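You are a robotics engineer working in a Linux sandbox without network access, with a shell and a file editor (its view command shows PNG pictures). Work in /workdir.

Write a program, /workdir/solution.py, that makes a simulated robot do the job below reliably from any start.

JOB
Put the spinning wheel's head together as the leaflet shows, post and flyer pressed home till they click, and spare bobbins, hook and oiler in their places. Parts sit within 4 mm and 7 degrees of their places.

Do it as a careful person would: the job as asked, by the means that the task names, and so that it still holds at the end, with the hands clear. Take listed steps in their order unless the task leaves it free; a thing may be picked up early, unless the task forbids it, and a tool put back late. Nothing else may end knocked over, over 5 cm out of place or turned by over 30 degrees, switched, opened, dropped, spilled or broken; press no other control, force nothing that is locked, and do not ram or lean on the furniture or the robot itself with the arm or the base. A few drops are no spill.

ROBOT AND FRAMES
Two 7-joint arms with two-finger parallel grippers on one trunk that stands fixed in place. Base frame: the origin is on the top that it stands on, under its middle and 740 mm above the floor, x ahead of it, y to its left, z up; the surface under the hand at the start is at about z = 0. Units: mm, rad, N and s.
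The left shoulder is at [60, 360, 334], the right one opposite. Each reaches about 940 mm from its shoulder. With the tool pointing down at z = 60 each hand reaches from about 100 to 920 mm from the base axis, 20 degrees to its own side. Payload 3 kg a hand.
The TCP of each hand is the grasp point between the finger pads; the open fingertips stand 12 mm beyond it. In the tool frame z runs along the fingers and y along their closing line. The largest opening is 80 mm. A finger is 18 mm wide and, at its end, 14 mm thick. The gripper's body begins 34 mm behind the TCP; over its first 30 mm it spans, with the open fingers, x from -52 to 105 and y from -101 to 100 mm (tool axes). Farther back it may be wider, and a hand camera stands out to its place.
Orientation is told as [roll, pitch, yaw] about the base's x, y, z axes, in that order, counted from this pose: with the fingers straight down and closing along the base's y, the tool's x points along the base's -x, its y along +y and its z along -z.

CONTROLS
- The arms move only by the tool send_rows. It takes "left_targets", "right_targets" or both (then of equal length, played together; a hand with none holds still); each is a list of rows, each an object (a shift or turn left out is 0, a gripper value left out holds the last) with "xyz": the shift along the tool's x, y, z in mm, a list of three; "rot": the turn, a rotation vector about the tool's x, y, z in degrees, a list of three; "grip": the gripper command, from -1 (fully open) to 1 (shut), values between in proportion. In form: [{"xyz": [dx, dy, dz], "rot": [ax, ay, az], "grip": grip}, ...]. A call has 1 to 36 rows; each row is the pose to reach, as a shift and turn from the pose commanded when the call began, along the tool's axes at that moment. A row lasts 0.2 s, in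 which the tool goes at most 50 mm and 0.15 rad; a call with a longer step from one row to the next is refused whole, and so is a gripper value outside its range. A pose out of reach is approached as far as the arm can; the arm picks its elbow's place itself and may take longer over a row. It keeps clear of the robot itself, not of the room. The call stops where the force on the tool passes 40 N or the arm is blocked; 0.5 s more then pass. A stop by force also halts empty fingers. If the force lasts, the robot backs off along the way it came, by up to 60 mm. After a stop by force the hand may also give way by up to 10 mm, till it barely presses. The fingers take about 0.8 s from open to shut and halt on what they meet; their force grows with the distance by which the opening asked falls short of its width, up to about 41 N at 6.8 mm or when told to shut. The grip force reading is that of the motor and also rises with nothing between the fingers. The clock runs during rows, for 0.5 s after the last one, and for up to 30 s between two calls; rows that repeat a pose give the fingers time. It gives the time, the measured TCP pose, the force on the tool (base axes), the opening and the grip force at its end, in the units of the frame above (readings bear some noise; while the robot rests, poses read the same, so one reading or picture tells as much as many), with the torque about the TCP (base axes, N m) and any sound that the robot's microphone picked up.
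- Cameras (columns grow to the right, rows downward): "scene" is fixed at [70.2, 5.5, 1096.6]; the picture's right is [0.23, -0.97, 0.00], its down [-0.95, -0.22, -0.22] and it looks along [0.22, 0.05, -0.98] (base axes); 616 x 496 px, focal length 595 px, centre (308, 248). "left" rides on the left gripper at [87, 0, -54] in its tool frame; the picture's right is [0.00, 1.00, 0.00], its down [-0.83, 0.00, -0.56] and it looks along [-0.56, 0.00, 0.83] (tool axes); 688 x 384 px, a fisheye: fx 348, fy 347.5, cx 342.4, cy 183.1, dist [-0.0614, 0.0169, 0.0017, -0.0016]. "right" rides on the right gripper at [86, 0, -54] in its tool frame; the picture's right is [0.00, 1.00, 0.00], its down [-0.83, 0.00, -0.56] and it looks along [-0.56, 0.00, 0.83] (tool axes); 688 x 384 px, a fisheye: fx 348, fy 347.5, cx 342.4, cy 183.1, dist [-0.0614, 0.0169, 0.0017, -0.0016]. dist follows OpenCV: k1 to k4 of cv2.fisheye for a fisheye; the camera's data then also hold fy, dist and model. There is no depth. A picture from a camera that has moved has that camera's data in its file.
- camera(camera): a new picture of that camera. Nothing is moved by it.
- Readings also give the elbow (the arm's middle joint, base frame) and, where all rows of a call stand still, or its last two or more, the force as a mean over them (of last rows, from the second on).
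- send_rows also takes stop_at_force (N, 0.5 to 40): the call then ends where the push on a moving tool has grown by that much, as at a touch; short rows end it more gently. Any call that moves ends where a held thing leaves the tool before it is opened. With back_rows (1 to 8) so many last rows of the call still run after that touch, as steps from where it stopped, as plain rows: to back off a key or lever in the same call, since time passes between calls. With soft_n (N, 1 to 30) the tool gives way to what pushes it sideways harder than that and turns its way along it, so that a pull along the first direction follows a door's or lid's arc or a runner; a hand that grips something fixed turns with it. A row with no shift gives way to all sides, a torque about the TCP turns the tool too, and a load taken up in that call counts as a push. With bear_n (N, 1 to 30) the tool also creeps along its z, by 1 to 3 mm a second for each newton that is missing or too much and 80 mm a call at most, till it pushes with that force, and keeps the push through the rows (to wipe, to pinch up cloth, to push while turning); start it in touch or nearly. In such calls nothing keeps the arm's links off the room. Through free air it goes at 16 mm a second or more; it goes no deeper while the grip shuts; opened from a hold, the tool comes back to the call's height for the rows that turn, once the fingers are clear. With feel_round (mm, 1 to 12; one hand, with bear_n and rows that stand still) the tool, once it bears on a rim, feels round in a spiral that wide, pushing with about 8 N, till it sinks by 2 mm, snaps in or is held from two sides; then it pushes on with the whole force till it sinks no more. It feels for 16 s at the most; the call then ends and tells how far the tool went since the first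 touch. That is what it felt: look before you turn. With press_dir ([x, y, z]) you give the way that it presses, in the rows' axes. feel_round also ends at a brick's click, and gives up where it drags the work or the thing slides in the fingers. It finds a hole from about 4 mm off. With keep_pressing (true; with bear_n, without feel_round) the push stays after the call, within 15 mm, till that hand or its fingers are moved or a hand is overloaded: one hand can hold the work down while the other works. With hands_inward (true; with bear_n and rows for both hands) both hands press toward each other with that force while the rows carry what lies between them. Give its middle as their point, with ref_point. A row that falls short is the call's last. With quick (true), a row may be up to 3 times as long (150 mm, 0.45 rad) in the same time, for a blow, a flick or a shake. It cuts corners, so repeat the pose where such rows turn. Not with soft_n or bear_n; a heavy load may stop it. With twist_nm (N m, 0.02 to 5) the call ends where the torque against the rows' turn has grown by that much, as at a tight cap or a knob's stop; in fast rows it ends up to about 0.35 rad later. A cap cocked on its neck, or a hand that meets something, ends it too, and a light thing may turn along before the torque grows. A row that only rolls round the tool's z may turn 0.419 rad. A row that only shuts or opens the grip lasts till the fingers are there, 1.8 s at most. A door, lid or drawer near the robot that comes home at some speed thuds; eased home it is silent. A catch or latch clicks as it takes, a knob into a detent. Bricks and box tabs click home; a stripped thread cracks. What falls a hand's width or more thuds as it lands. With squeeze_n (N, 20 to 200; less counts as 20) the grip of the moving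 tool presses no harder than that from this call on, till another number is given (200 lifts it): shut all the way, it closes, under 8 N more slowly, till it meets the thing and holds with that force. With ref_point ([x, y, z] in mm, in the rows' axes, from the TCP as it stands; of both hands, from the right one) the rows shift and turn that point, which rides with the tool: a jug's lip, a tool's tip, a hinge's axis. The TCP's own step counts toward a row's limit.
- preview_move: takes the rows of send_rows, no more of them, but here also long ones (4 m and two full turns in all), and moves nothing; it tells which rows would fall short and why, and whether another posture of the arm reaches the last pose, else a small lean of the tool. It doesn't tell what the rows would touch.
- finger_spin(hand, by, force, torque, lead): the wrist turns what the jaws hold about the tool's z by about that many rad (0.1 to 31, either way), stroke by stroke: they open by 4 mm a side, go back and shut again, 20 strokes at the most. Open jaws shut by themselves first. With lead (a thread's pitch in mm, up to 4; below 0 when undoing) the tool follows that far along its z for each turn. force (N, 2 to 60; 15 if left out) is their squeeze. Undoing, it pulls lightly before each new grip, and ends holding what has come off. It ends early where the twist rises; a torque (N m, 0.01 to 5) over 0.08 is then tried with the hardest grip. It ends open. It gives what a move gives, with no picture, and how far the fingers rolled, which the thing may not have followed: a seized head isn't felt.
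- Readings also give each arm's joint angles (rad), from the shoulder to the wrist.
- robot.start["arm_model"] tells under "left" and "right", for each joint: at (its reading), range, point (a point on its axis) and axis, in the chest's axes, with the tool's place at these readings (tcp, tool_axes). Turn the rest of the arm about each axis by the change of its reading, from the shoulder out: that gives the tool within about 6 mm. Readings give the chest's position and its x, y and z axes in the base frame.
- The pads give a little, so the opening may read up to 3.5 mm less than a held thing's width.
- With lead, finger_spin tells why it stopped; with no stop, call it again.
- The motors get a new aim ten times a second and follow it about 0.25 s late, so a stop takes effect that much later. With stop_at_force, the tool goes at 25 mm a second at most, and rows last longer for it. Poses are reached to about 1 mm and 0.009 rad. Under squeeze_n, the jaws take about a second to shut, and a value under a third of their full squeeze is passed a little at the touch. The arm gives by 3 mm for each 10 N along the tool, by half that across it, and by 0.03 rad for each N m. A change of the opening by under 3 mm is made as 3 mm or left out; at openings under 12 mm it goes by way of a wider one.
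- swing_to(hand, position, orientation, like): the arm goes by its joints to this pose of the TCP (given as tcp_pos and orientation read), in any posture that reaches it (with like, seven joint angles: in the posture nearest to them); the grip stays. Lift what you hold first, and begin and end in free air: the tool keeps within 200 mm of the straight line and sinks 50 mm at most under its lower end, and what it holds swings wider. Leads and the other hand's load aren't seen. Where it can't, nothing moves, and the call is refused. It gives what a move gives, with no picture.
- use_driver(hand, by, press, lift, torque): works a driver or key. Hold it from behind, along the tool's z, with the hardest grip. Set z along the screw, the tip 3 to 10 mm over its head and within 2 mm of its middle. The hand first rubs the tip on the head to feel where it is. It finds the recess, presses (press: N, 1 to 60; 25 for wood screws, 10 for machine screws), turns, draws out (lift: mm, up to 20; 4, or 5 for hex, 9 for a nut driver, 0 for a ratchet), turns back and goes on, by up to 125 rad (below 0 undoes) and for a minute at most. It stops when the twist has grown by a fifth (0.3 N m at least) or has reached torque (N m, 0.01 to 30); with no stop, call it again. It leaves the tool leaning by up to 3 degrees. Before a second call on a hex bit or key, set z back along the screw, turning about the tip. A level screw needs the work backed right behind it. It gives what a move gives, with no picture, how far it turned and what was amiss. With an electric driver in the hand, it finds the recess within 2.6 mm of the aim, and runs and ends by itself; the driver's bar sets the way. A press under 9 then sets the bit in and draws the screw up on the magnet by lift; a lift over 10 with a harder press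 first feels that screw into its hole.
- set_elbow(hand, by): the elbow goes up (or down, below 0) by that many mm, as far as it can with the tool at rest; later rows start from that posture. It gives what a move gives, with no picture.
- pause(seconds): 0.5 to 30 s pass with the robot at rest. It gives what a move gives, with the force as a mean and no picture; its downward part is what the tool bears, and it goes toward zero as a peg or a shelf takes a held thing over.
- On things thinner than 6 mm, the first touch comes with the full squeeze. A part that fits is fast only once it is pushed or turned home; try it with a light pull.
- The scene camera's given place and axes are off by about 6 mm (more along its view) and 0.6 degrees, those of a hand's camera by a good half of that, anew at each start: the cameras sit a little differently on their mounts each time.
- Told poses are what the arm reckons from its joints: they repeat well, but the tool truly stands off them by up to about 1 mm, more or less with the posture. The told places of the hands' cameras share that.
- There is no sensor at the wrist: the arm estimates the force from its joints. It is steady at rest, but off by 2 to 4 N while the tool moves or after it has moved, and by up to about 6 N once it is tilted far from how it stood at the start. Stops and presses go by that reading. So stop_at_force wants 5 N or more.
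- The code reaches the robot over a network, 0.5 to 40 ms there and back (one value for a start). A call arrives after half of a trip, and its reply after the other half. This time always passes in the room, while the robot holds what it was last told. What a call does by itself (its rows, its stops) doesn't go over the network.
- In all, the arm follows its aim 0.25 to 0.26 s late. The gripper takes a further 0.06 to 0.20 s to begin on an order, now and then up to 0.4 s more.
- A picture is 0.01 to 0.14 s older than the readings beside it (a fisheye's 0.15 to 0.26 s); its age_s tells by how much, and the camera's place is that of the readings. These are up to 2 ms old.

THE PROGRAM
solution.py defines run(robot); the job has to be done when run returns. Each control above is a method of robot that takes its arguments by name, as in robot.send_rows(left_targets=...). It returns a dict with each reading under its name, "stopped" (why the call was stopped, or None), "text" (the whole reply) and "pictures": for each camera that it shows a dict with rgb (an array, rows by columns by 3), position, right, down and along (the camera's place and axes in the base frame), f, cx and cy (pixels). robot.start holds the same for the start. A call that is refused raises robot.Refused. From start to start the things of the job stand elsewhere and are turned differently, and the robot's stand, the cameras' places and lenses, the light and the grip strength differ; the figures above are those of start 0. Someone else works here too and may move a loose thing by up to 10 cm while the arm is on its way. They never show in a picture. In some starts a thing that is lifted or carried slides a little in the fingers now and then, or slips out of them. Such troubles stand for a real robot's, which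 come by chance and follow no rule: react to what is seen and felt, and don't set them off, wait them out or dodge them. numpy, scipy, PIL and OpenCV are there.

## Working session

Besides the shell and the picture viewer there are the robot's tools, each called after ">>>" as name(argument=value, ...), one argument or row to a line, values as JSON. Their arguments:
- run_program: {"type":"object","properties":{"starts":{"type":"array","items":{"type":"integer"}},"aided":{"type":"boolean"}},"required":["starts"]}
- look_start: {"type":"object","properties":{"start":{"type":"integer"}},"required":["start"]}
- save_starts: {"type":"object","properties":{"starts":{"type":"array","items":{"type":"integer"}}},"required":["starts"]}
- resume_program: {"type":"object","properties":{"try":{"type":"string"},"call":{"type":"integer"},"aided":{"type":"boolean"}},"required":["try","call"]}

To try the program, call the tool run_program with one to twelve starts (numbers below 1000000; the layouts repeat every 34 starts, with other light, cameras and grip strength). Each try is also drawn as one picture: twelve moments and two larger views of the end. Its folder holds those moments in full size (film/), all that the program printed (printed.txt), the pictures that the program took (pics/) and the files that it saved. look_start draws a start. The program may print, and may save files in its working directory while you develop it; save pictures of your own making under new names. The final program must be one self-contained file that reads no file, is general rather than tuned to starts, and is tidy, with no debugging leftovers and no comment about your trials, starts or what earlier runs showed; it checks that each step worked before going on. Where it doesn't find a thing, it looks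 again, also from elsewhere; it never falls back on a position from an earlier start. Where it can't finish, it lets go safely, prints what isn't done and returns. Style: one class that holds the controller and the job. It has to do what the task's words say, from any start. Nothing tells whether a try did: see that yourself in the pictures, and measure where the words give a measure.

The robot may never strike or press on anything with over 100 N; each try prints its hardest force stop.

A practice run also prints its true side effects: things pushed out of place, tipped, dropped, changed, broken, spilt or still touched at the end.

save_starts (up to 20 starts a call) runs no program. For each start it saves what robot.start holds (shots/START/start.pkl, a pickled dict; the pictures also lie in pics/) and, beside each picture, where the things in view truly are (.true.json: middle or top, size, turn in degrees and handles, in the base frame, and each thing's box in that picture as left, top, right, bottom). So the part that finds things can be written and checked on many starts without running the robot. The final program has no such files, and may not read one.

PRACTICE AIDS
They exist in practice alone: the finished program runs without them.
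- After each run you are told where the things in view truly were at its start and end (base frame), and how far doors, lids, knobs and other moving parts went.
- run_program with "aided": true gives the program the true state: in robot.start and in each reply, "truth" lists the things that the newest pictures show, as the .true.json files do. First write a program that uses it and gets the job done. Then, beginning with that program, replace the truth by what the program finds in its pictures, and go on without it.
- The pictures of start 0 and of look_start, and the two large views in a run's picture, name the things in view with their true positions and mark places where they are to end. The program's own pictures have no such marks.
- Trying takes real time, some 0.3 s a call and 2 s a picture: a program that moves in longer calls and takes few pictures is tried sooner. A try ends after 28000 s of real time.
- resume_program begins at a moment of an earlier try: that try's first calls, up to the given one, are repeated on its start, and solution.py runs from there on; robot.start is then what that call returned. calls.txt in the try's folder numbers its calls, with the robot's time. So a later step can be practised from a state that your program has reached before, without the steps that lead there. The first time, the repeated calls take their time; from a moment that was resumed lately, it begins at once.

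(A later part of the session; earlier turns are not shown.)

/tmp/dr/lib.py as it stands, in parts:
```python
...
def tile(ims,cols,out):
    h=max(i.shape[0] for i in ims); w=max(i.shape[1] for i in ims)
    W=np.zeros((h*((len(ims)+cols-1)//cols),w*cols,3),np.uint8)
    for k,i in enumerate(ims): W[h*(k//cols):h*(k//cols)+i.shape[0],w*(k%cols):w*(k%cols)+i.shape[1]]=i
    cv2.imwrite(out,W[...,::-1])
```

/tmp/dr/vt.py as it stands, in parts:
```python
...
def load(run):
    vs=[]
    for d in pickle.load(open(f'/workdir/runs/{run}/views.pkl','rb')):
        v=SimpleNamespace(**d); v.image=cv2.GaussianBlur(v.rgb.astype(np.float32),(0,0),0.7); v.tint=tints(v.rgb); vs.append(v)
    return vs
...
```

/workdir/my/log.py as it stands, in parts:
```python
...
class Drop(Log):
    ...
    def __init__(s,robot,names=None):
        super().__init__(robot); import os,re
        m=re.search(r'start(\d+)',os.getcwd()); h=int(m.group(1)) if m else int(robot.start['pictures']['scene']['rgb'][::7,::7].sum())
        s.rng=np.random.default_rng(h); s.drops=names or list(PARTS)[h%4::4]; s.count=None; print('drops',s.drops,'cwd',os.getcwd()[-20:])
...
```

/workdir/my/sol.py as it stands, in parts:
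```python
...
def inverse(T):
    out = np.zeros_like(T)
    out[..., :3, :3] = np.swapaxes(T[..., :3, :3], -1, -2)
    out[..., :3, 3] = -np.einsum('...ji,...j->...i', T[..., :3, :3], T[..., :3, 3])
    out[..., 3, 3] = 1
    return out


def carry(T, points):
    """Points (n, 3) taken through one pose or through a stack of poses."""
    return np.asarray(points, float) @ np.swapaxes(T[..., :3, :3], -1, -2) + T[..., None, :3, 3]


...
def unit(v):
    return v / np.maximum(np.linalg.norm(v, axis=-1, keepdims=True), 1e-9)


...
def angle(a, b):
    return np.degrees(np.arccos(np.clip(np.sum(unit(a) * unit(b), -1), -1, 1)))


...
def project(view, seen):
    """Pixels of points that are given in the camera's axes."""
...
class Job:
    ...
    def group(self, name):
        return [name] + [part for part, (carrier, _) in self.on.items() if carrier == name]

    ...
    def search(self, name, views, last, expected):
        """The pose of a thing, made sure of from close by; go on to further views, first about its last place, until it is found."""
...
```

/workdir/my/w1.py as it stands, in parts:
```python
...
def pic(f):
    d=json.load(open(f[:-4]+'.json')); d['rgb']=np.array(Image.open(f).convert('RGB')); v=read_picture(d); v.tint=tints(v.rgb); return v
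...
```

```bash
cd /workdir; grep -v -E "refit|  fit |in_place|SEE_TO| PUT|took|let go" runs/033_start149/log.txt | cut -c1-220 | head -150
```

```text
   29 #16 v7  find base 8 0.38  (254.7 -110.8 0.0) err(-1.3 -2.8 0.0) tilt 0 dyaw 0.2 0.25 2s
   29 #16 v7  find spindle board 8 0.33  (251.7 237.5 -0.0)  0.15 0.14 0.13 8s
   29 #16 v7  find bobbin board 8 0.26  (327.1 -423.1 -0.0) err(1.1 0.9 -0.0) tilt 0 dyaw 0.6  9s
   29 #16 v7  table ((0, np.float32(690.0)), (np.float32(-1000.0), np.float32(510.0))) 7
   29 #16 v7  find post 8 0.41  (392.3 -69.6 18.0) err(-0.9 0.9 0.0) tilt 90 0.34 0.31 0.23 7s
   29 #16 v7  find knob 8 0.34  (416.9 103.4 18.0) err(-1.1 -0.6 0.0) tilt 0 0.17 0.14 0.13 4s
   29 #16 v7  find oiler 8 0.35  (513.9 208.9 0.0) err(-2.1 -1.1 0.0) tilt 0  4s
   87 #33 v13  table ((0, np.float32(690.0)), (np.float32(-1000.0), np.float32(510.0))) 7
   87 #33 v13  LOCATE post
   87 #33 v13   find post 14 0.38  (392.2 -68.8 18.0) err(-0.9 1.7 -0.0) tilt 90 0.32 0.28 0.25 8s
  103 #35 v14   find post 1 0.51  (392.7 -70.7 18.0) err(-0.4 -0.3 0.0) tilt 90 0.38 0.36 0.16 1s
  103 #35 v14  LOCATE knob
  103 #35 v14   find knob 14 0.27  (418.1 102.5 18.0) err(0.1 -1.5 0.0) tilt 0  5s
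  114 #38 v15   find knob 1 0.32  (417.3 102.6 18.0) err(-0.7 -1.4 0.0) tilt 0 0.31 0.17 0s
  120 #41 v16   find knob 2 0.41  (417.4 103.6 18.0) err(-0.6 -0.4 0.0) tilt 0 0.41 0.13 1s
  120 #41 v16  LOCATE oiler
  120 #41 v16   find oiler 14 0.36  (514.3 208.3 0.0) err(-1.7 -1.7 0.0) tilt 0  5s
  129 #44 v17   find oiler 1 0.43  (516.0 208.9 0.0) err(-0.0 -1.1 0.0) tilt 0 0.43 0s
  129 #44 v17   MAKE_WAY post
  129 #44 v17    DETOUR post
  129 #44 v17    TAKE post right hold 67 True (-8.2 0.0 103.8) (0.9 0.0 -0.4) 40 None
  162 #55 v18    SET_DOWN right (260.4 -147.7 53.0)
  174 #60 v18        ! stopped in row 8 (right hand): the force on the tool changed by as much as was asked; the commanded pose now lies on the row's line, as far along as t  F (-1.0 0.0 -0.9) (0.8 -2.3 2.2)
  176 #63 v19   TAKE post left hold 0 False (0.0 0.0 110.0) (0.0 0.0 -1.0) 40 0.0
  202 #72 v20   LOCATE post
  204 #74 v21    find post 1 0.19 raised (330.2 -219.0 50.1) err(72.5 -18.9 -56.1) tilt 0 0.21 0.20 0.19 11s
  222 #76 v22    find post 1 0.12 raised (320.3 -214.5 157.1) err(66.8 -59.1 -0.8) tilt 0  4s
  231 #79 v23    find post 2  7s
  242 #81 v24    find post 4 0.26 raised (250.2 -149.3 53.6) err(-0.0 -1.6 0.1) tilt 0 0.17 0.17 0.15 14s
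  262 #83 v25    find post 1 0.34 raised (249.3 -148.3 50.8) err(-1.1 -0.7 -2.7) tilt 0  3s
  270 #85 v26    find post 2 0.33 raised (249.2 -149.3 52.4) err(-1.4 -1.5 -1.1) tilt 0  6s
  270 #85 v26   >>> Setback with the post: the post had moved.
  270 #85 v26   TAKE post left hold 1 False (0.0 0.0 110.0) (-0.3 0.0 -1.0) 40 0.0
  302 #93 v27    OBSERVE
  308 #97 v29    aim post True W grip (0.0 0.5 -0.8 -0.3 -0.0 -0.0) sup 0.49 n 1047 base 0 (0.7 -0.3 0.1) sup 0.70 n 423 err(-0.9 -0.8 -0.8) tilt 0 err(-0.1 -0.5 0.1) tilt 0 dyaw 0.3
  317 #99 v29    enter 1 True F (0.6 -1.1 -2.6)
  319 #100 v29       ! stopped in row 6 (left hand): the force on the tool changed by as much as was asked; the commanded pose now lies on the row's line, as far along as th  F (0.8 -0.3 0.4) (1.3 -1.3 0.0)
  319 #100 v29    PRESS_HOME left (-0.0 0.0 -1.0)
  324 #105 v29        ! None snap F (-2.0 2.3 12.5) (1.5 -1.3 -0.1)
  328 #110 v30   TAKE spindle right hold 18 False (0.0 0.0 75.0) (-1.0 0.0 0.3) 8 94
  355 #124 v31    OBSERVE
  369 #131 v33    aim spindle True W grip (-1.0 1.0 3.4 -0.0 0.3 -0.3) sup 0.48 n 748 base 0 (-0.1 0.9 0.2) sup 0.52 n 296 err(-2.5 0.4 -3.5) tilt 90 err(-0.7 0.1 -0.0) tilt 0 dyaw 0.5
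  380 #136 v35    enter 1 False F (0.4 1.0 -1.3)
  380 #138 v37    aim spindle True W grip (-0.4 -0.2 0.7 -0.0 -1.6 0.2) sup 0.47 n 731 base 0 (0.0 -0.3 -0.2) sup 0.57 n 689 err(-1.5 0.3 -3.7) tilt 90 err(-0.6 -0.0 -0.4) tilt 0 dyaw -0.0
  388 #140 v37       ! stopped in row 5 (right hand): the force on the tool changed by as much as was asked; the commanded pose now lies on the row's line, as far along as t  F (-2.2 -1.4 -1.7) (-0.4 -0.2 -1.5)
  389 #141 v37    enter 1 False F (0.6 2.8 -0.6)
  389 #143 v39    aim spindle True W grip (-0.1 -0.0 -0.1 0.0 -0.2 -0.0) sup 0.51 n 726 base 0 (0.1 -0.9 -0.1) sup 0.54 n 689 err(-2.1 1.2 -3.6) tilt 88 err(-0.4 1.2 -0.5) tilt 0 dyaw 0.2
  399 #148 v41    enter 1 False F (1.6 -0.9 1.6)
  399 #150 v43    aim spindle True W grip (0.0 -0.0 0.3 -0.0 0.5 0.1) sup 0.53 n 727 base 0 (0.2 -0.7 -0.1) sup 0.61 n 680 err(-1.5 0.6 -3.9) tilt 88 err(-0.2 0.6 -0.4) tilt 0 dyaw 0.1
  409 #155 v45    enter 1 False F (1.7 0.8 0.1)
  409 #155 v45   >>> Setback with the spindle: the spindle did not find its way in.
  411 #157 v45    OBSERVE
  428 #164 v45        ! stopped (left hand): the arm was blocked; the commanded pose is now the measured one  F (4.2 -1.3 -1.7) (1.1 0.7 -0.2)
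  428 #164 v45        LEANT the left wrist leant on something, up to 36 N  [[-0.394, -0.012, -1.251, 2.655, 1.401, 0.553, 0.752], [0.414, 0.26, 0.803, 2.398, -0.113, 0.923, -0.452]]
  429 #165 v45        ! stopped (left hand): the arm was blocked; the commanded pose is now the measured one  F (-1.8 -1.8 -2.2) (2.5 1.6 -1.0)
  429 #165 v45        LEANT the left wrist leant on something, up to 29 N  [[-0.382, -0.023, -1.237, 2.658, 1.389, 0.559, 0.761], [0.414, 0.26, 0.803, 2.398, -0.113, 0.923, -0.452]]
  429 #166 v45        LEANT the left wrist leant on something, up to 30 N  [[-0.26, -0.552, -1.101, 2.717, 0.272, 1.117, 0.223], [0.414, 0.26, 0.803, 2.398, -0.113, 0.923, -0.452]]
  444 #173 v47    aim spindle True W grip (-0.2 0.1 0.8 0.0 0.7 -0.1) sup 0.51 n 748 base 0 (0.1 -0.5 0.1) sup 0.54 n 276 err(-2.2 0.2 -5.2) tilt 89 err(-0.3 0.3 -0.0) tilt 0 dyaw 0.8
  453 #175 v47       ! stopped in row 7 (right hand): the force on the tool changed by as much as was asked; the commanded pose now lies on the row's line, as far along as t  F (0.0 -0.7 -2.4) (0.6 3.1 0.0)
  454 #176 v47    enter 1 False F (-1.2 0.2 0.3)
  454 #178 v49    aim spindle True W grip (0.1 -0.0 -0.5 -0.0 -0.9 0.1) sup 0.57 n 725 base 0 (0.4 -6.3 -0.4) sup 0.56 n 674 err(-1.8 1.0 -3.7) tilt 89 err(-0.3 0.5 -0.5) tilt 0 dyaw 0.2
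  464 #183 v51    enter 1 False F (0.7 -1.9 -0.7)
  464 #185 v53    aim spindle True W grip (-0.3 0.0 0.0 -0.0 0.3 0.0) sup 0.57 n 718 base 0 (0.8 -0.6 -0.1) sup 0.58 n 674 err(-1.9 0.9 -3.9) tilt 87 err(-0.2 0.8 -0.3) tilt 0 dyaw -0.2
  474 #190 v55    enter 1 False F (-1.4 -0.9 0.2)
  474 #192 v57    aim spindle True W grip (0.2 -0.0 -0.5 -0.0 -0.5 0.0) sup 0.53 n 714 base 3 (0.8 -0.5 -0.1) sup 0.52 n 669 err(-2.3 0.7 -3.2) tilt 87 err(-0.3 1.0 -0.3) tilt 0 dyaw 0.6
  484 #197 v59    enter 1 False F (0.7 2.3 -1.3)
  484 #197 v59   >>> Setback with the spindle: the spindle did not find its way in.
  485 #198 v59   LAY_ASIDE left
  485 #198 v59   LAY_ASIDE right
  485 #198 v59    DETOUR spindle
  485 #198 v59    DETOUR spindle
  485 #198 v59    DETOUR spindle
  485 #198 v59    SET_DOWN right (516.8 -584.5 33.8)
  530 #207 v60     LOCATE spindle
  536 #210 v61      find spindle 1 0.51  (510.1 -578.0 26.8) err(-0.9 0.5 0.2) tilt 99 0.27 0.24 0.19 7s
  546 #212 v62      find spindle 1 0.31  (511.4 -579.0 26.8) err(0.6 -0.7 0.2) tilt 99 0.14 2s
  553 #214 v63      find spindle 2 0.39  (511.7 -578.7 26.8) err(0.9 -0.2 0.2) tilt 99 0.20 3s
  553 #214 v63   >>> Setback with the spindle: the spindle had moved.
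  553 #214 v63   TAKE spindle right hold 10 False (0.0 0.0 45.0) (-1.0 0.0 0.3) 8 64
  582 #227 v64    OBSERVE
  592 #231 v66    aim spindle True W grip (-1.8 0.8 1.1 -0.0 0.0 0.1) sup 0.65 n 828 base 0 (-0.6 -0.3 0.2) sup 0.52 n 333 err(-1.7 0.3 -0.2) tilt 90 err(-1.0 0.4 -0.1) tilt 0 dyaw 0.3
  599 #235 v68    enter 1 True F (-1.2 1.3 -0.4)
  606 #239 v69   BACK_SPINDLE
  617 #243 v69    REFUSED left [1.049, -0.543, 1.302, 1.737, -0.841, 1.232, -0.412] [0.865, -1.105, 0.626, 1.993, -0.106, 1.202, -1.512] [0.489, 0.222, 0.436, 2.316, 0.187, 1.401, -1.042] [279. 281. 281. 280. 263. 250. 2
  618 #245 v69      refused half
  618 #246 v69   DRAG spindle spindle (207.3 -84.6 126.2)
  627 #251 v69    REFUSED left [1.229, -0.574, 0.915, 1.833, -0.773, 1.377, -0.777] [1.544, -1.114, 0.899, 2.091, -1.598, 1.736, -0.704] [-0.019, -0.475, -1.192, 2.051, -0.476, 1.389, -0.817] [298. 351. 404. 458. 518. 53
  632 #254 v69    REFUSED left [2.044, -0.66, 0.824, 2.121, -2.037, 2.232, -0.813] [1.546, -0.605, 0.532, 2.032, -1.311, 1.896, -0.668] [-0.023, -0.476, -1.189, 2.054, -0.48, 1.389, -0.817] [505. 510. 513. 458. 409. 369.
  633 #256 v69      refused half
  634 #257 v69      refused half
  653 #268 v70   spindle out 0.0 err(12.2 -62.1 0.7) tilt 89
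  653 #268 v70   MAKE_WAY washer
  653 #268 v70    DETOUR washer
  653 #268 v70    DETOUR washer
  653 #268 v70    TAKE washer left hold 4 False (18.5 0.0 0.0) (-1.0 -0.0 -0.0) 5 35
  685 #275 v71    SET_DOWN left (540.0 280.0 21.0)
  696 #283 v72     LOCATE washer
  698 #285 v73      find washer 1 0.40  (576.8 304.6 14.0) err(-0.2 -1.4 -0.0) tilt 90 0.17 0.13 2s
  702 #287 v74      find washer 1 0.35  (577.8 304.0 14.0) err(0.8 -2.0 -0.0) tilt 90 0.32 0s
  707 #289 v75      find washer 2 0.46  (577.6 305.1 14.0) err(0.6 -0.9 -0.0) tilt 90 0.46 0s
  707 #289 v75   >>> Setback with the washer: the washer had moved.
  707 #289 v75   TAKE washer left hold 2 False (9.7 0.0 6.6) (-1.0 0.0 -0.3) 28 5
  732 #299 v76    OBSERVE
  734 #302 v78    aim washer True W grip (-1.0 0.4 0.2 -0.1 2.5 -0.0) sup 0.76 n 371 base 0 (0.3 0.0 0.4) sup 0.51 n 221 err(-2.0 0.0 0.4) tilt 90 err(-0.9 0.9 0.1) tilt 0 dyaw 0.4
  734 #302 v78    BACK_SPINDLE
  745 #305 v78     REFUSED right [-0.049, -0.761, 0.764, 2.025, 0.475, 2.573, -0.393] [0.923, -0.071, 0.389, 2.41, 0.201, 2.929, -0.546] [0.38, 1.269, 1.121, 1.344, -0.333, 1.433, -3.231] [110. 110. 110.  84.  66.  83.  
  746 #307 v78       refused half
  747 #308 v78       refused half
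  756 #314 v78     spindle out 0.0 err(-1.6 -0.0 0.1) tilt 89
  756 #316 v80    aim washer True  grip (0.2 0.0 -0.1 0.0 -0.0 0.0) sup 0.76 n 395 base 0 (0.1 -0.2 -0.1) sup 0.77 n 537 err(-2.0 0.7 0.5) tilt 90 err(-0.9 0.7 -0.0) tilt 0 dyaw 0.4
  763 #320 v82    enter 1 True F (-0.2 -0.1 0.8)
  773 #325 v83   TAKE empty bobbin right hold 2 False (0.0 0.0 -8.0) (-1.0 0.0 -0.3) 20.6 0.0
  786 #330 v83   REFUSED left [0.297, -0.641, 0.115, 1.438, -0.311, 1.278, -1.827] [0.343, -1.34, -0.297, 1.359, -0.236, 1.282, -1.392] [1.018, 0.649, 0.394, 1.925, -0.407, 2.093, -0.798] [46. 46. 47. 47. 47. 48. 48.] [4
  794 #334 v83      ! stopped (left hand): the force on the tool passed its limit at 40 N (the readings are from after the stop); the commanded pose is now the measured one  F (0.7 -1.4 2.2) (-1.1 1.7 0.7)
  795 #335 v83   >>> Setback with the empty bobbin: the left arm was stopped on its way.
  795 #335 v83   TAKE empty bobbin right hold 2 False (0.0 0.0 -8.0) (-1.0 0.0 -0.3) 20.6 0.0
  830 #353 v84    REFUSED right [1.222, 0.124, -1.604, 2.423, -2.281, -0.037, -2.135] [0.808, -0.268, -1.277, 2.266, -1.736, 0.47, -1.859] [-0.019, -0.478, -1.192, 2.051, -0.476, 1.391, -0.817] [514. 509. 505. 500. 496. 
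  836 #356 v84    OBSERVE
  847 #362 v86    aim empty bobbin True W grip (-0.6 0.6 0.3 0.1 1.3 0.2) sup 0.64 n 651 base 0 (0.7 0.2 -0.1) sup 0.76 n 183 err(-1.5 0.2 -0.5) tilt 90 err(-0.6 1.3 -0.0) tilt 0 dyaw 0.5
  847 #362 v86    BACK_SPINDLE
  859 #366 v86     spindle out 0.0 err(-1.3 0.2 1.0) tilt 90
  859 #368 v88    aim empty bobbin True  grip (-0.0 0.0 0.0 -0.0 0.0 -0.0) sup 0.60 n 424 base 0 (1.2 0.0 0.0) sup 0.45 n 159 err(-1.5 0.2 -0.4) tilt 90 err(0.8 1.3 -0.0) tilt 0 dyaw 0.4
  865 #372 v90    enter 1 True F (1.8 -1.4 -0.5)
  875 #377 v91   MAKE_WAY flyer
  875 #377 v91    DETOUR flyer
  875 #377 v91    TAKE flyer left hold 35 False (7.0 40.2 -25.0) (-1.0 0.0 0.0) 14.2 None
  904 #388 v92    SET_DOWN left (544.3 380.6 8.5)
  922 #398 v93   TAKE flyer left hold 15 False (-3.9 0.0 32.3) (1.0 0.0 0.2) 16 0.0
  939 #408 v94    BACK_SPINDLE
  957 #417 v94     spindle out 0.0 err(-1.8 0.7 1.1) tilt 91
  957 #419 v96    aim flyer True  grip (-0.6 0.4 0.3 0.1 0.3 -0.1) sup 0.47 n 1944 base 0 (0.8 -0.4 0.1) sup 0.51 n 159 err(0.5 -1.9 0.4) tilt 89 err(-0.5 1.4 0.2) tilt 0 dyaw 0.6
  964 #423 v98    enter 1 True F (-0.4 -1.6 -1.3)
  965 #424 v98    PRESS_HOME left (-0.2 1.0 0.0) right
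  974 #433 v98        ! None snap F (2.8 -15.1 -2.1) (-1.6 16.7 -1.4)
  980 #439 v99   TAKE knob left hold 0 False (0.0 0.0 16.0) (0.0 0.0 -1.0) 22 0.0
 1007 #456 v101    aim knob True  grip (0.7 0.1 -0.4 -0.2 -0.2 -0.0) sup 0.41 n 457 base 0 (0.8 -4.4 0.1) sup 0.62 n 339 err(-1.3 -0.6 0.7) tilt 0 err(-0.8 -0.6 0.1) tilt 0 dyaw -0.5
 1012 #458 v101       ! stopped in row 5 (left hand): the force on the tool changed by as much as was asked; the commanded pose now lies on the row's line, as far along as th  F (-0.1 0.8 1.8) (0.0 0.2 -1.2)
 1012 #459 v101    enter 1 False F (1.0 -0.2 0.9)
 1012 #459 v101    OBSERVE
 1018 #463 v103    aim knob True W grip (-0.1 -0.0 0.1 -0.2 -1.3 -0.0) sup 0.49 n 574 base 0 (-0.4 -0.1 0.1) sup 0.63 n 524 err(-0.6 -0.2 0.0) tilt 0 err(-1.0 -0.6 0.2) tilt 0 dyaw -0.4
 1025 #465 v103    enter 1 True F (0.6 -1.8 0.6)
 1026 #466 v103       ! stopped in row 4 (left hand): the force on the tool changed by as much as was asked; the commanded pose now lies on the row's line, as far along as th  F (-0.1 -0.7 3.0) (1.1 -0.2 2.6)
 1028 #469 v104   TAKE inner pin right hold 4 False (0.0 0.0 48.0) (0.5 0.0 -0.9) 8 0.0
 1056 #483 v106    aim inner pin True  grip (0.5 0.8 -0.2 -0.0 0.5 0.0) sup 0.67 n 456 base 0 (0.8 1.0 -0.1) sup 0.88 n 131 err(-0.6 -0.9 -0.4) tilt 0 err(0.0 0.4 -0.1) tilt 0 dyaw -0.5
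 1061 #485 v106    enter 1 True F (0.9 -3.8 0.5)
 1063 #486 v106       ! stopped in row 6 (right hand): the force on the tool changed by as much as was asked; the commanded pose now lies on the row's line, as far along as t  F (0.8 -1.7 -0.9) (-1.0 -0.8 0.6)
 1065 #489 v107   TAKE outer pin right hold 4 False (0.0 0.0 48.0) (0.5 0.0 -0.9) 8 0.0
 1084 #499 v109    aim outer pin True  grip (0.7 0.8 -0.3 0.1 0.5 -0.0) sup 0.73 n 456 base 0 (-0.0 0.1 0.2) sup 0.91 n 138 err(-0.8 -1.0 0.1) tilt 0 err(-0.0 -0.1 -0.1) tilt 0 dyaw -0.4
 1089 #501 v109    enter 1 True F (3.0 2.1 1.6)
 1094 #506 v110   TAKE red bobbin right hold 4 False (-1.5 0.0 41.6) (0.5 0.0 -0.9) 52 0.0
```

```bash
cd /workdir; ls runs/033_start149/film runs/033_start149/pics | head -40; ls shots | head -40; cat my/w1.py | head -30
```

```text
runs/033_start149/film:
00_0s.png
01_29s.png
02_103s.png
03_144s.png
04_222s.png
05_305s.png
06_428s.png
07_546s.png
08_752s.png
09_937s.png
10_1222s.png
11_1239s.png

runs/033_start149/pics:
000_left.json
000_left.png
000_right.json
000_right.png
000_scene.json
000_scene.png
003_left.json
003_left.png
006_left.json
006_left.png
008_left.json
008_left.png
011_left.json
011_left.png
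013_right.json
013_right.png
016_right.json
016_right.png
018_right.json
018_right.png
019_scene.json
019_scene.png
022_right.json
022_right.png
024_right.json
0
1
10
11
12
13
14
15
16
17
18
19
2
20
21
22
23
24
25
26
27
28
29
3
30
31
32
33
4
5
6
7
8
9
from vt import *
import json, glob
from PIL import Image
def pic(f):
    d=json.load(open(f[:-4]+'.json')); d['rgb']=np.array(Image.open(f).convert('RGB')); v=read_picture(d); v.tint=tints(v.rgb); return v
def back(v,px,z):
    p=(np.array(px,float)-v.centre)/v.focal; r=np.linalg.norm(p)
    if v.lens is not None:
        th=np.linspace(0,1.4,2000); t=np.interp(r,bend(v.lens,th),th); d=np.r_[p/r*np.sin(t),np.cos(t)]
    else: d=np.r_[p,1]
    d=v.told[:3,:3]@d; return spot(v.told)+d*(z-v.told[2,3])/d[2]
if __name__=='__main__':
    v=pic('../runs/029_start115/pics/158_left.png')
    print('table corner',back(v,(287,277),0),back(v,(10,218),0),back(v,(400,5),0),'room corner',back(v,(440,238),-740),back(v,(322,222),-740),back(v,(520,40),-740))
    ims=[]
    for n in range(34):
        v=pic(f'../shots/{n}/pics/000_scene.png')
        g=chart(((400,900),(-1000,1000)),5); P=np.dstack([g,np.zeros(g.shape[:2])])
        px=project(v,carry(inverse(v.told),P.reshape(-1,3))).reshape(g.shape)
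        im=sample(v.rgb,px)*in_picture(v,px)[...,None]; im=np.ascontiguousarray(im[::-1,::-1].astype(np.uint8))
        for x in (650,700,750,800): im[int((895-x)/5),::4]=(0,255,255)
        cv2.putText(im,str(n),(5,15),0,.5,(255,255,255),1); ims.append(im)
    tile(ims,4,'v.png')
```

View /workdir/runs/033_start149/film.png

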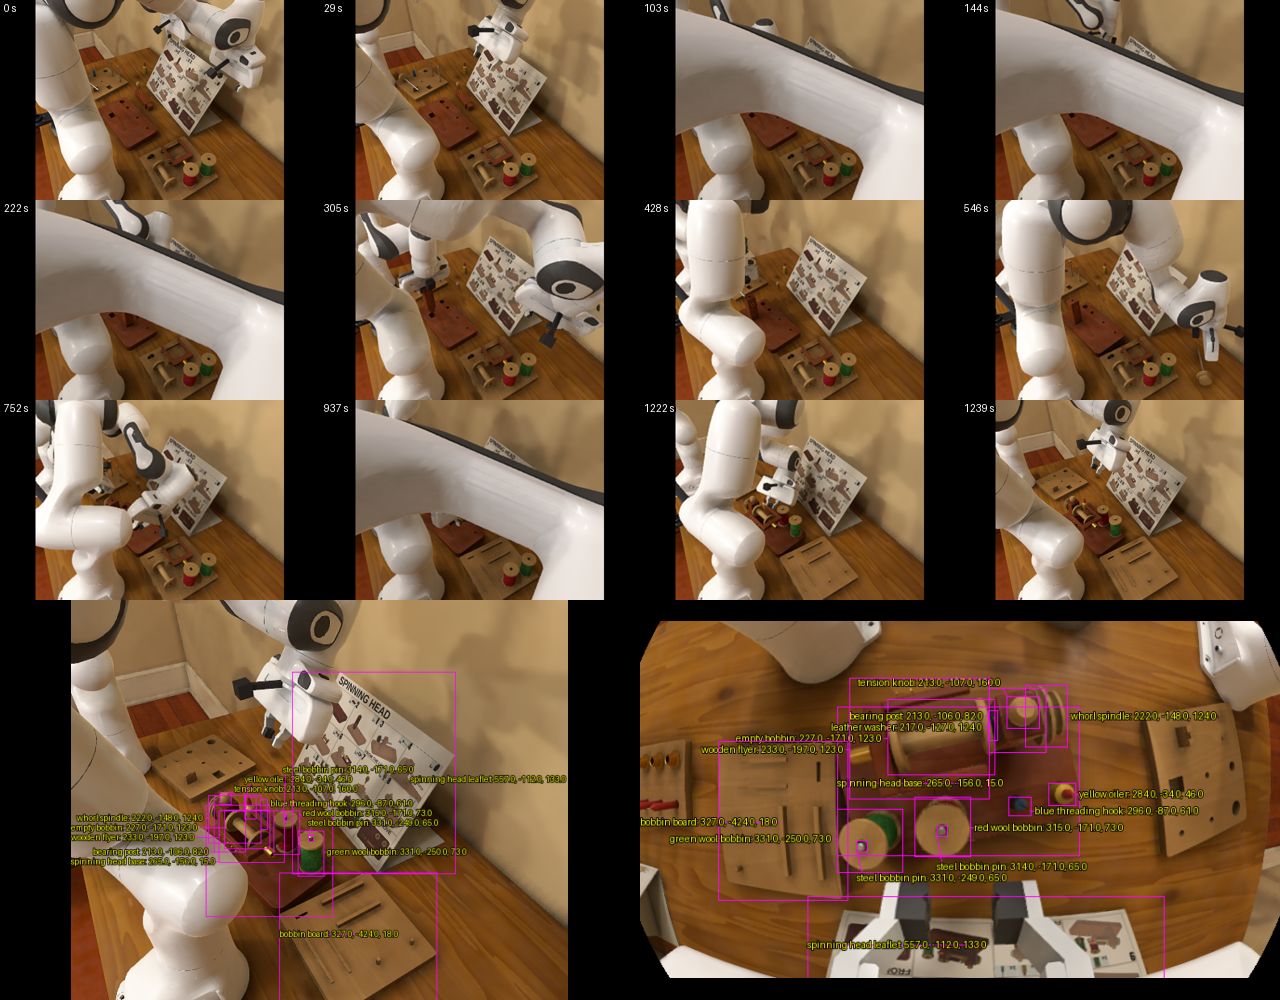

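```bash
cd /workdir/my; python3 - <<'Q'
from w1 import *
import glob
ims=[]
for f in sorted(glob.glob('../runs/033_start149/pics/*_left.png')):
    d=json.load(open(f[:-4]+'.json'))
    print(f[-12:],np.round(d['position']),np.round(d['along'],2))
Q
```

```text
000_left.png [502.  18. 339.] [ 0.56 -0.   -0.83]
003_left.png [329. 700. 470.] [-0. -0. -1.]
006_left.png [410. 349. 520.] [-0.  0. -1.]
008_left.png [329. 100. 470.] [ 0. -0. -1.]
011_left.png [330. 519. 470.] [ 0.  0. -1.]
033_left.png [170. -94. 250.] [ 0.39 -0.05 -0.92]
037_left.png [303. 166. 251.] [-0.26  0.17 -0.95]
041_left.png [408. -87. 212.] [-0.65 -0.08 -0.75]
044_left.png [445. -62. 206.] [-0.29  0.25 -0.92]
048_left.png [482. 125. 207.] [-0.36 -0.15 -0.92]
052_left.png [352.  79. 206.] [ 0.37  0.12 -0.92]
056_left.png [462. 252. 235.] [ 0.29 -0.25 -0.92]
090_left.png [ 344. -150.  272.] [-0.56  0.02 -0.83]
092_left.png [ 343. -220.  310.] [-0.29  0.25 -0.92]
095_left.png [ 329. -218.  304.] [ 0.04  0.04 -1.  ]
098_left.png [300. -86. 264.] [ 0.08 -0.65 -0.75]
101_left.png [ 401. -331.  299.] [-0.41  0.51 -0.76]
104_left.png [ 251. -149.  305.] [ 0.04 -0.04 -1.  ]
106_left.png [ 363. -195.  260.] [-0.61  0.22 -0.76]
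110_left.png [ 195. -148.  291.] [ 0.32 -0.01 -0.95]
119_left.png [198.  15. 265.] [ 0.04 -0.33 -0.94]
134_left.png [200.   4. 262.] [ 0.04 -0.33 -0.94]
157_left.png [-215.  173.  266.] [ 0.9  -0.33 -0.27]
161_left.png [-215.  173.  267.] [ 0.9  -0.33 -0.27]
165_left.png [-215.  173.  267.] [ 0.9  -0.33 -0.27]
170_left.png [-215.  173.  267.] [ 0.9  -0.33 -0.27]
174_left.png [-215.  173.  267.] [ 0.9  -0.33 -0.27]
177_left.png [-215.  173.  267.] [ 0.9  -0.33 -0.27]
182_left.png [-215.  173.  267.] [ 0.9  -0.33 -0.27]
202_left.png [-220.  153.  263.] [ 0.9  -0.33 -0.27]
208_left.png [-220.  153.  263.] [ 0.9  -0.33 -0.27]
212_left.png [-220.  153.  263.] [ 0.9  -0.33 -0.27]
215_left.png [-220.  153.  263.] [ 0.9  -0.33 -0.27]
219_left.png [-220.  153.  263.] [ 0.9  -0.33 -0.27]
222_left.png [-220.  153.  263.] [ 0.9  -0.33 -0.27]
227_left.png [-220.  153.  263.] [ 0.9  -0.33 -0.27]
265_left.png [  -1. -185.  210.] [ 0.68  0.68 -0.29]
269_left.png [  -1. -185.  210.] [ 0.68  0.68 -0.29]
299_left.png [ 287. -282.  162.] [-0.49  0.81 -0.31]
308_left.png [ 375. -339.  125.] [-0.76 -0.   -0.65]
320_left.png [613. 324. 142.] [-0.48 -0.29 -0.83]
322_left.png [612. 366. 310.] [-0.26 -0.3  -0.92]
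324_left.png [621. 356. 202.] [-0.25 -0.29 -0.92]
326_left.png [455. 286. 172.] [ 0.65  0.08 -0.76]
330_left.png [510. 402. 106.] [ 0.43 -0.62 -0.65]
339_left.png [ 294. -352.  153.] [-0.61  0.64 -0.46]
354_left.png [ 294. -353.  153.] [-0.61  0.64 -0.46]
358_left.png [ 285. -321.  151.] [-0.59  0.67 -0.44]
364_left.png [ 301. -234.  185.] [-0.59  0.67 -0.44]
403_left.png [ -11. -170.  485.] [ 0.6  -0.19 -0.78]
409_left.png [170.  50. 119.] [ 0.02 -0.98 -0.19]
413_left.png [170.  50. 119.] [ 0.02 -0.98 -0.19]
426_left.png [ 313. -295.  153.] [ 0.   -0.56 -0.83]
440_left.png [435. 325. 114.] [ 0.58  0.08 -0.81]
442_left.png [470. 370. 102.] [ 0.71  0.1  -0.7 ]
461_left.png [ 231. -193.  168.] [ 0.15 -0.68 -0.72]
465_left.png [ 223. -157.  167.] [ 0.15 -0.68 -0.71]
482_left.png [ 222. -146.  217.] [ 0.15 -0.69 -0.71]
493_left.png [342. 147. 143.] [ 0.49 -0.28 -0.83]
500_left.png [ 126. -121.  274.] [ 0.55  0.12 -0.83]
506_left.png [ 129. -126.  250.] [ 0.55  0.12 -0.83]
513_left.png [ 131. -125.  280.] [ 0.53  0.12 -0.84]
594_left.png [454. 270. 159.] [ 0.4  -0.4  -0.83]
605_left.png [309.  48. 162.] [-0.17 -0.54 -0.83]
611_left.png [308.  47. 164.] [-0.17 -0.54 -0.83]
```

```bash
cd /workdir/my; python3 x5.py; sed -n 160,170p ../runs/033_start149/calls.txt | cut -c1-400; sed -n 330,338p ../runs/033_start149/calls.txt | cut -c1-400
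```

```text
690.0
tool [ 63. 796. 152.] z [ 0.5   0.36 -0.79] x [0.7  0.37 0.61] wrist [ 35. 694. 350.] elbow [ 50. 441. 650.]
   other 130 (np.int64(5), np.int64(27))
   self 0 5 162   self 1 5 241   self 2 5 274   self 3 6 259   self 4 7 66   self 1 7 298   self 2 7 387   self 3 7 317   self 1 6 281   self 2 6 356   self 4 6 8   self 0 6 197   self 0 7 220
tool [239. 625. 232.] z [ 0.5  -0.54 -0.68] x [-0.15 -0.82  0.55] wrist [105. 663. 409.] elbow [-88. 397. 623.]
   other 134 (np.int64(5), np.int64(27))
   self 0 5 148   self 1 5 228   self 2 5 265   self 3 6 269   self 4 7 66   self 1 7 195   self 2 7 306   self 3 7 276   self 1 6 260   self 2 6 350   self 4 6 8   self 0 6 178   self 0 7 135
tool [355. 251. 948.] z [ 0.9  -0.02 -0.43] x [0.25 0.83 0.49] wrist [133. 283. 962.] elbow [-61. 387. 636.]
   other 46 (np.int64(5), np.int64(23))
   self 0 5 534   self 1 5 421   self 2 5 286   self 3 6 248   self 4 7 56   self 1 7 458   self 2 7 355   self 3 7 258   self 1 6 473   self 2 6 356   self 4 6 8   self 0 6 563   self 0 7 534
tool [ 153.  437. 1022.] z [ 0.99 -0.02 -0.12] x [0.02 1.   0.07] wrist [-63. 444. 960.] elbow [-146.  436.  576.]
   other 47 (np.int64(5), np.int64(23))
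   self 0 5 531   self 1 5 424   self 2 5 286   self 3 6 246   self 4 7 50   self 1 7 458   self 2 7 350   self 3 7 255   self 1 6 472   self 2 6 352   self 4 6 8   self 0 6 556   self 0 7 527
tool [-56. 634. 974.] z [0.98 0.02 0.18] x [ 0.06  0.9  -0.43] wrist [-243.  605.  853.] elbow [-204.  480.  483.]
   other 48 (np.int64(5), np.int64(23))
   self 0 5 528   self 1 5 427   self 2 5 286   self 3 6 247   self 4 7 46   self 1 7 461   self 2 7 349   self 3 7 256   self 1 6 476   self 2 6 352   self 4 6 8   self 0 6 554   self 0 7 525
160 421.4 s swing_to
161 422.9 s swing_to
162 424.7 s swing_to
163 426.3 s swing_to
164 427.9 s swing_to
165 428.7 s swing_to
166 434.9 s swing_to
167 437.2 s swing_to
168 439.2 s swing_to
169 441.6 s swing_to
170 443.3 s swing_to
330 813.1 s swing_to
331 815.3 s swing_to
332 817.3 s swing_to
333 818.4 s swing_to
334 818.4 s camera
335 821.3 s send_rows
336 822.6 s send_rows
337 824.0 s send_rows
338 825.1 s send_rows
```

```bash
cd /workdir/my; python3 - <<'Q'
from w1 import *
ims=[np.array(Image.open(f'../runs/033_start149/pics/{n}.png').convert('RGB')) for n in ('003_left','011_left','157_left','403_left')]
tile(ims,2,'v.png')
v=pic('../runs/033_start149/pics/003_left.png')
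for p in [(35,694,350),(63,796,152),(0,700,0),(100,750,300)]:
    print(p,project(v,carry(inverse(v.told),[p])))
Q
```

```text
(35, 694, 350) [[348.937 572.164]]
(63, 796, 152) [[257.46  414.241]]
(0, 700, 0) [[340.94  391.164]]
(100, 750, 300) [[273.84 490.48]]
```

View /workdir/my/v.png

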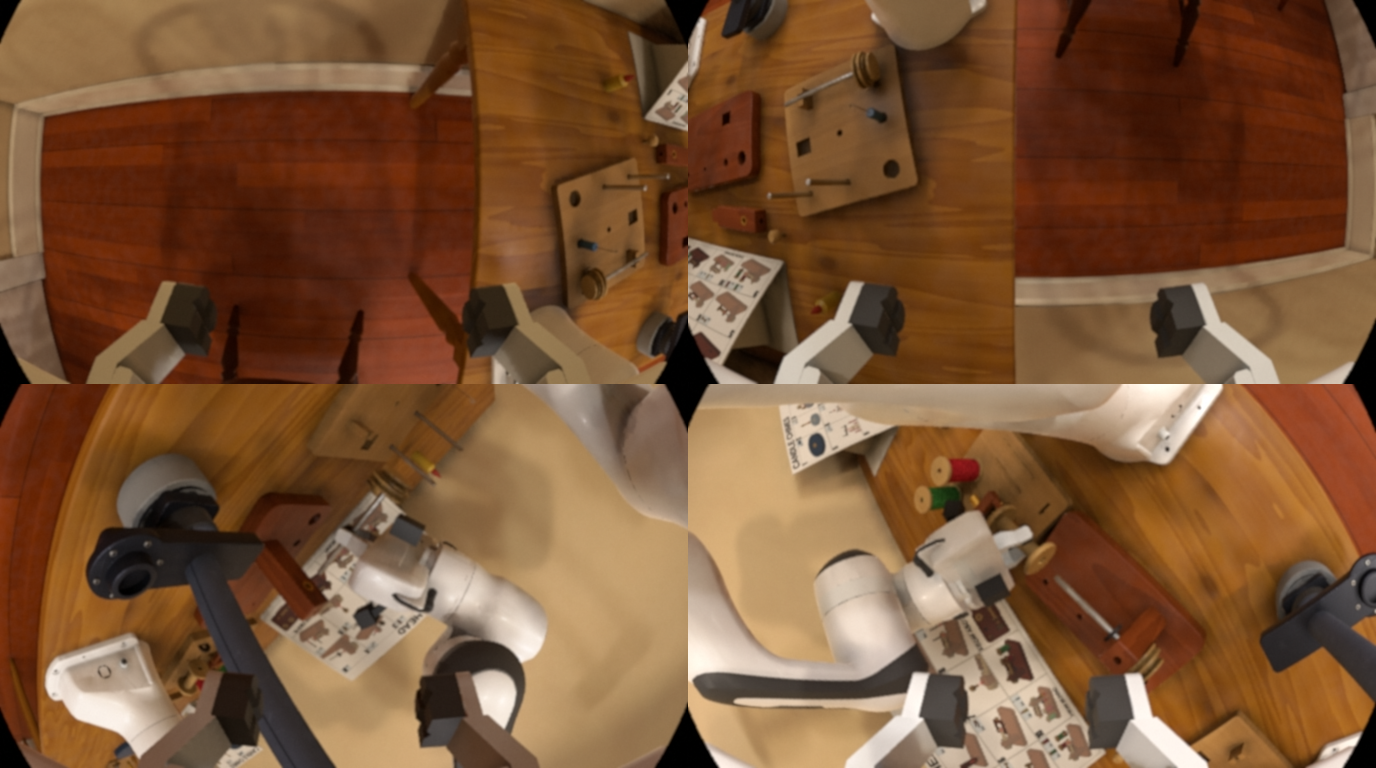

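```bash
cd /workdir/my; cat > y1.py <<'Q'
from w1 import *
import re,sys
seen={}
for d in sorted(glob.glob('../runs/0[23]*_start*'))[::-1]:
    n=int(re.search(r'start(\d+)',d).group(1))%34
    if n in seen: continue
    L=R=None
    for f in sorted(glob.glob(d+'/pics/0[0-2]*_*.json')):
        if 'true' in f: continue
        j=json.load(open(f))
        if 'position' not in j: continue
        if f.endswith('left.json') and j['position'][1]>650 and not L: L=f
        if f.endswith('right.json') and j['position'][1]<-400 and j['position'][2]>440 and not R: R=f
    if L and R: seen[n]=(L,R)
print(sorted(seen))
ims=[]
for n in sorted(seen)[int(sys.argv[1]):int(sys.argv[2])]:
    for f in seen[n]:
        im=cv2.resize(np.array(Image.open(f[:-5]+'.png').convert('RGB')),None,fx=.5,fy=.5,interpolation=cv2.INTER_AREA); cv2.putText(im,str(n),(5,15),0,.5,(255,255,255),1); ims.append(im)
tile(ims,4,'v.png')
Q
python3 y1.py 0 16; grep -h " table " ../runs/03*/log.txt ../runs/02[5-9]*/log.txt | awk '{print $5,$6,$7,$8,$9}' | sort | uniq -c
```

```text
[0, 3, 5, 7, 9, 10, 12, 13, 14, 15, 16, 17, 18, 19, 21, 22, 25, 26, 28, 30, 32, 33]
      2 ((0, np.float32(690.0)), (np.float32(-1000.0), np.float32(510.0))) 7
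      1 ((0, np.float32(725.0)), (np.float32(-1000.0), np.float32(460.0))) 5
      1 ((0, np.float32(735.0)), (np.float32(-1000.0), np.float32(460.0))) 5
      2 ((0, np.float32(740.0)), (np.float32(-1000.0), np.float32(460.0))) 7
      2 ((0, np.float32(740.0)), (np.float32(-1000.0), np.float32(660.0))) 8
      3 ((0, np.float32(740.0)), (np.float32(-1000.0), np.float32(850.0))) 9
      1 ((0, np.float32(740.0)), (np.float32(-1000.0), np.float32(880.0))) 9
```

View /workdir/my/v.png

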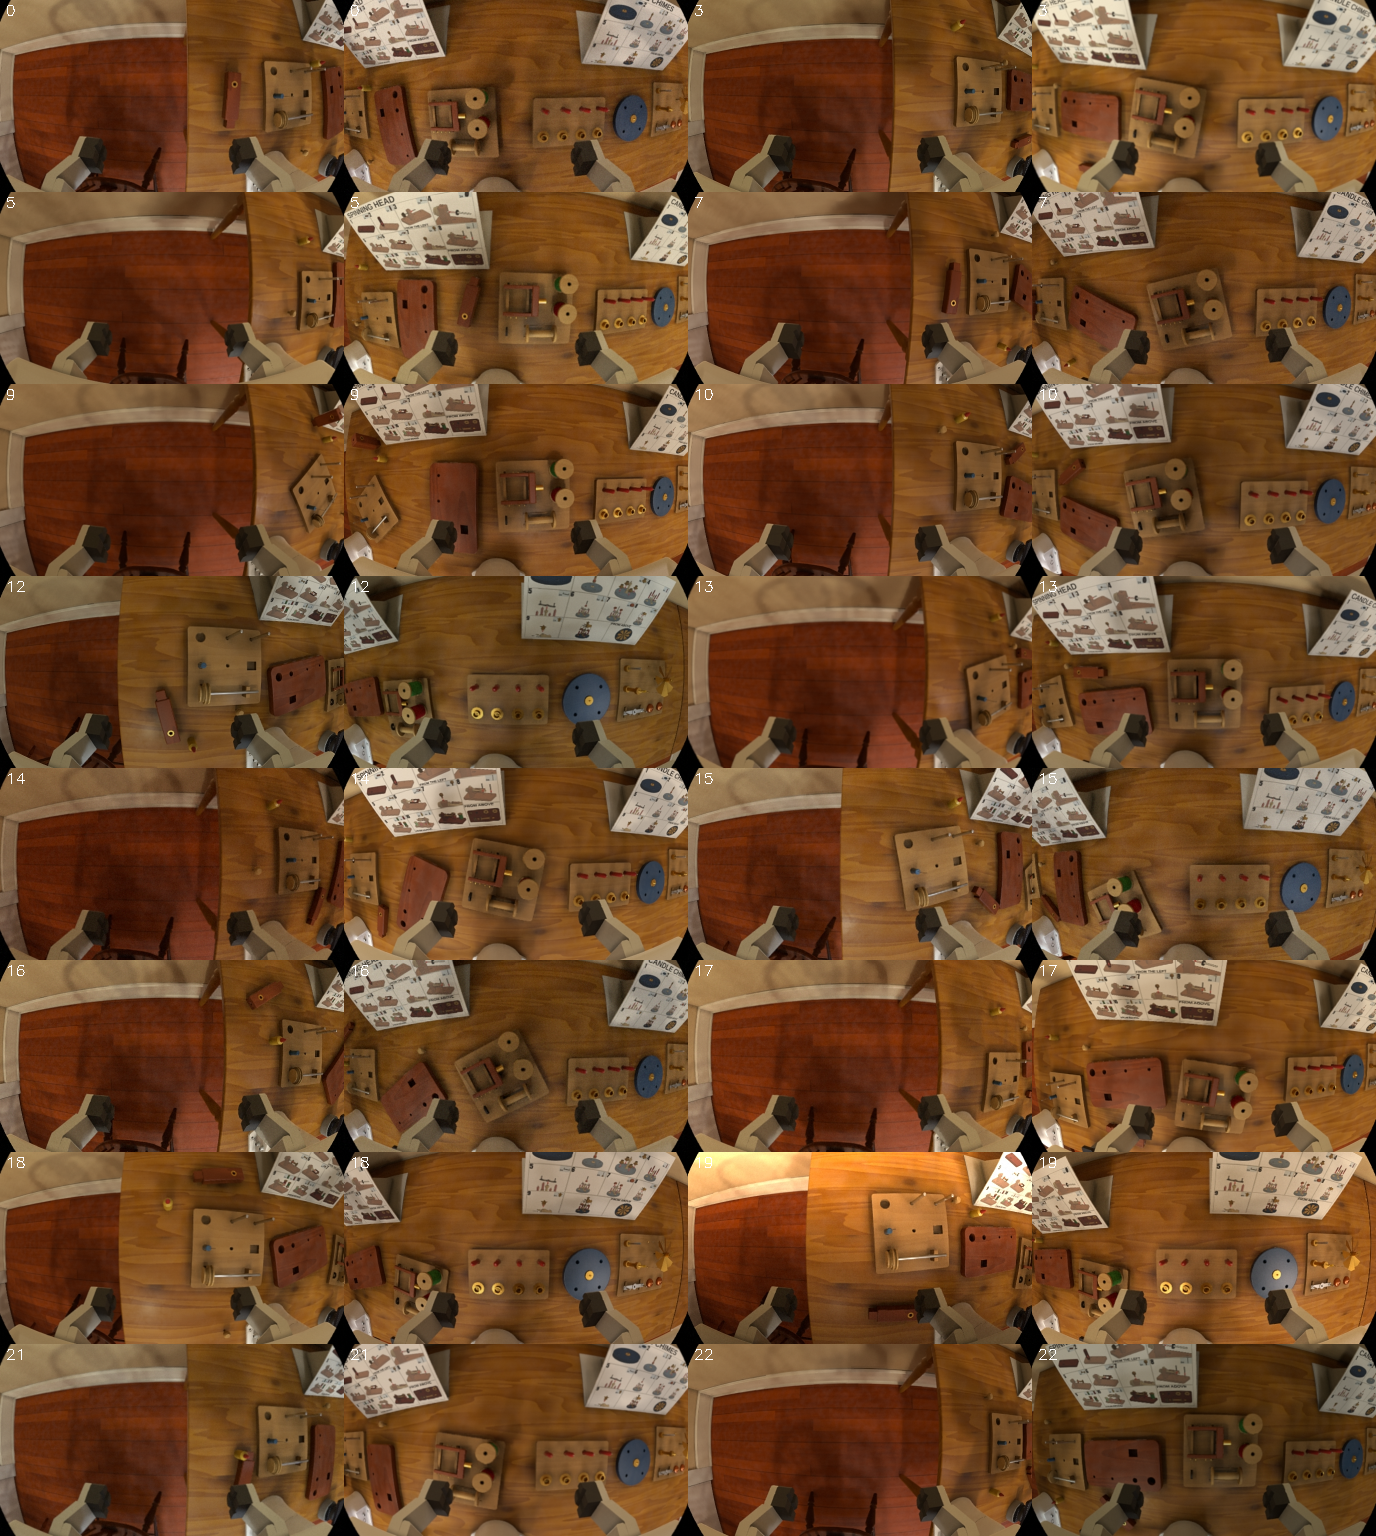

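```bash
cd /workdir/my; cat > y2.py <<'Q'
from w1 import *
import re,sys
out=[]
for f in glob.glob('../runs/0[23]*_start*/pics/*.json'):
    if 'true' in f or 'scene' in f: continue
    j=json.load(open(f))
    if 'position' not in j: continue
    d=unit(np.array([-150,850,250])-j['position'])
    out.append((angle(d,np.array(j['along'])),f,j['position'],j['along']))
out.sort(key=lambda o:o[0]); ims=[]; last=[]
for a,f,p,al in out:
    if any(np.linalg.norm(np.subtract(p,q))<60 for q in last): continue
    last.append(p); print(round(a),f,np.round(p),np.round(al,2))
    ims.append(np.array(Image.open(f[:-5]+'.png').convert('RGB')))
    if len(ims)==6: break
tile(ims,2,'v.png')
Q
python3 y2.py
```

```text
7 ../runs/028_start118/pics/208_right.json [ 368. -217.   91.] [-0.52  0.85  0.06]
16 ../runs/028_start118/pics/097_left.json [ 388. -186.  149.] [-0.55  0.82 -0.17]
19 ../runs/028_start127/pics/225_right.json [ 274. -463.  212.] [-0.16  0.95 -0.27]
19 ../runs/033_start158/pics/494_right.json [ 324. -347.  258.] [-0.16  0.95 -0.27]
22 ../runs/033_start149/pics/120_right.json [ 262. -307.  184.] [-0.16  0.95 -0.28]
23 ../runs/028_start107/pics/139_right.json [ 396. -296.  184.] [-0.2   0.94 -0.26]
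```

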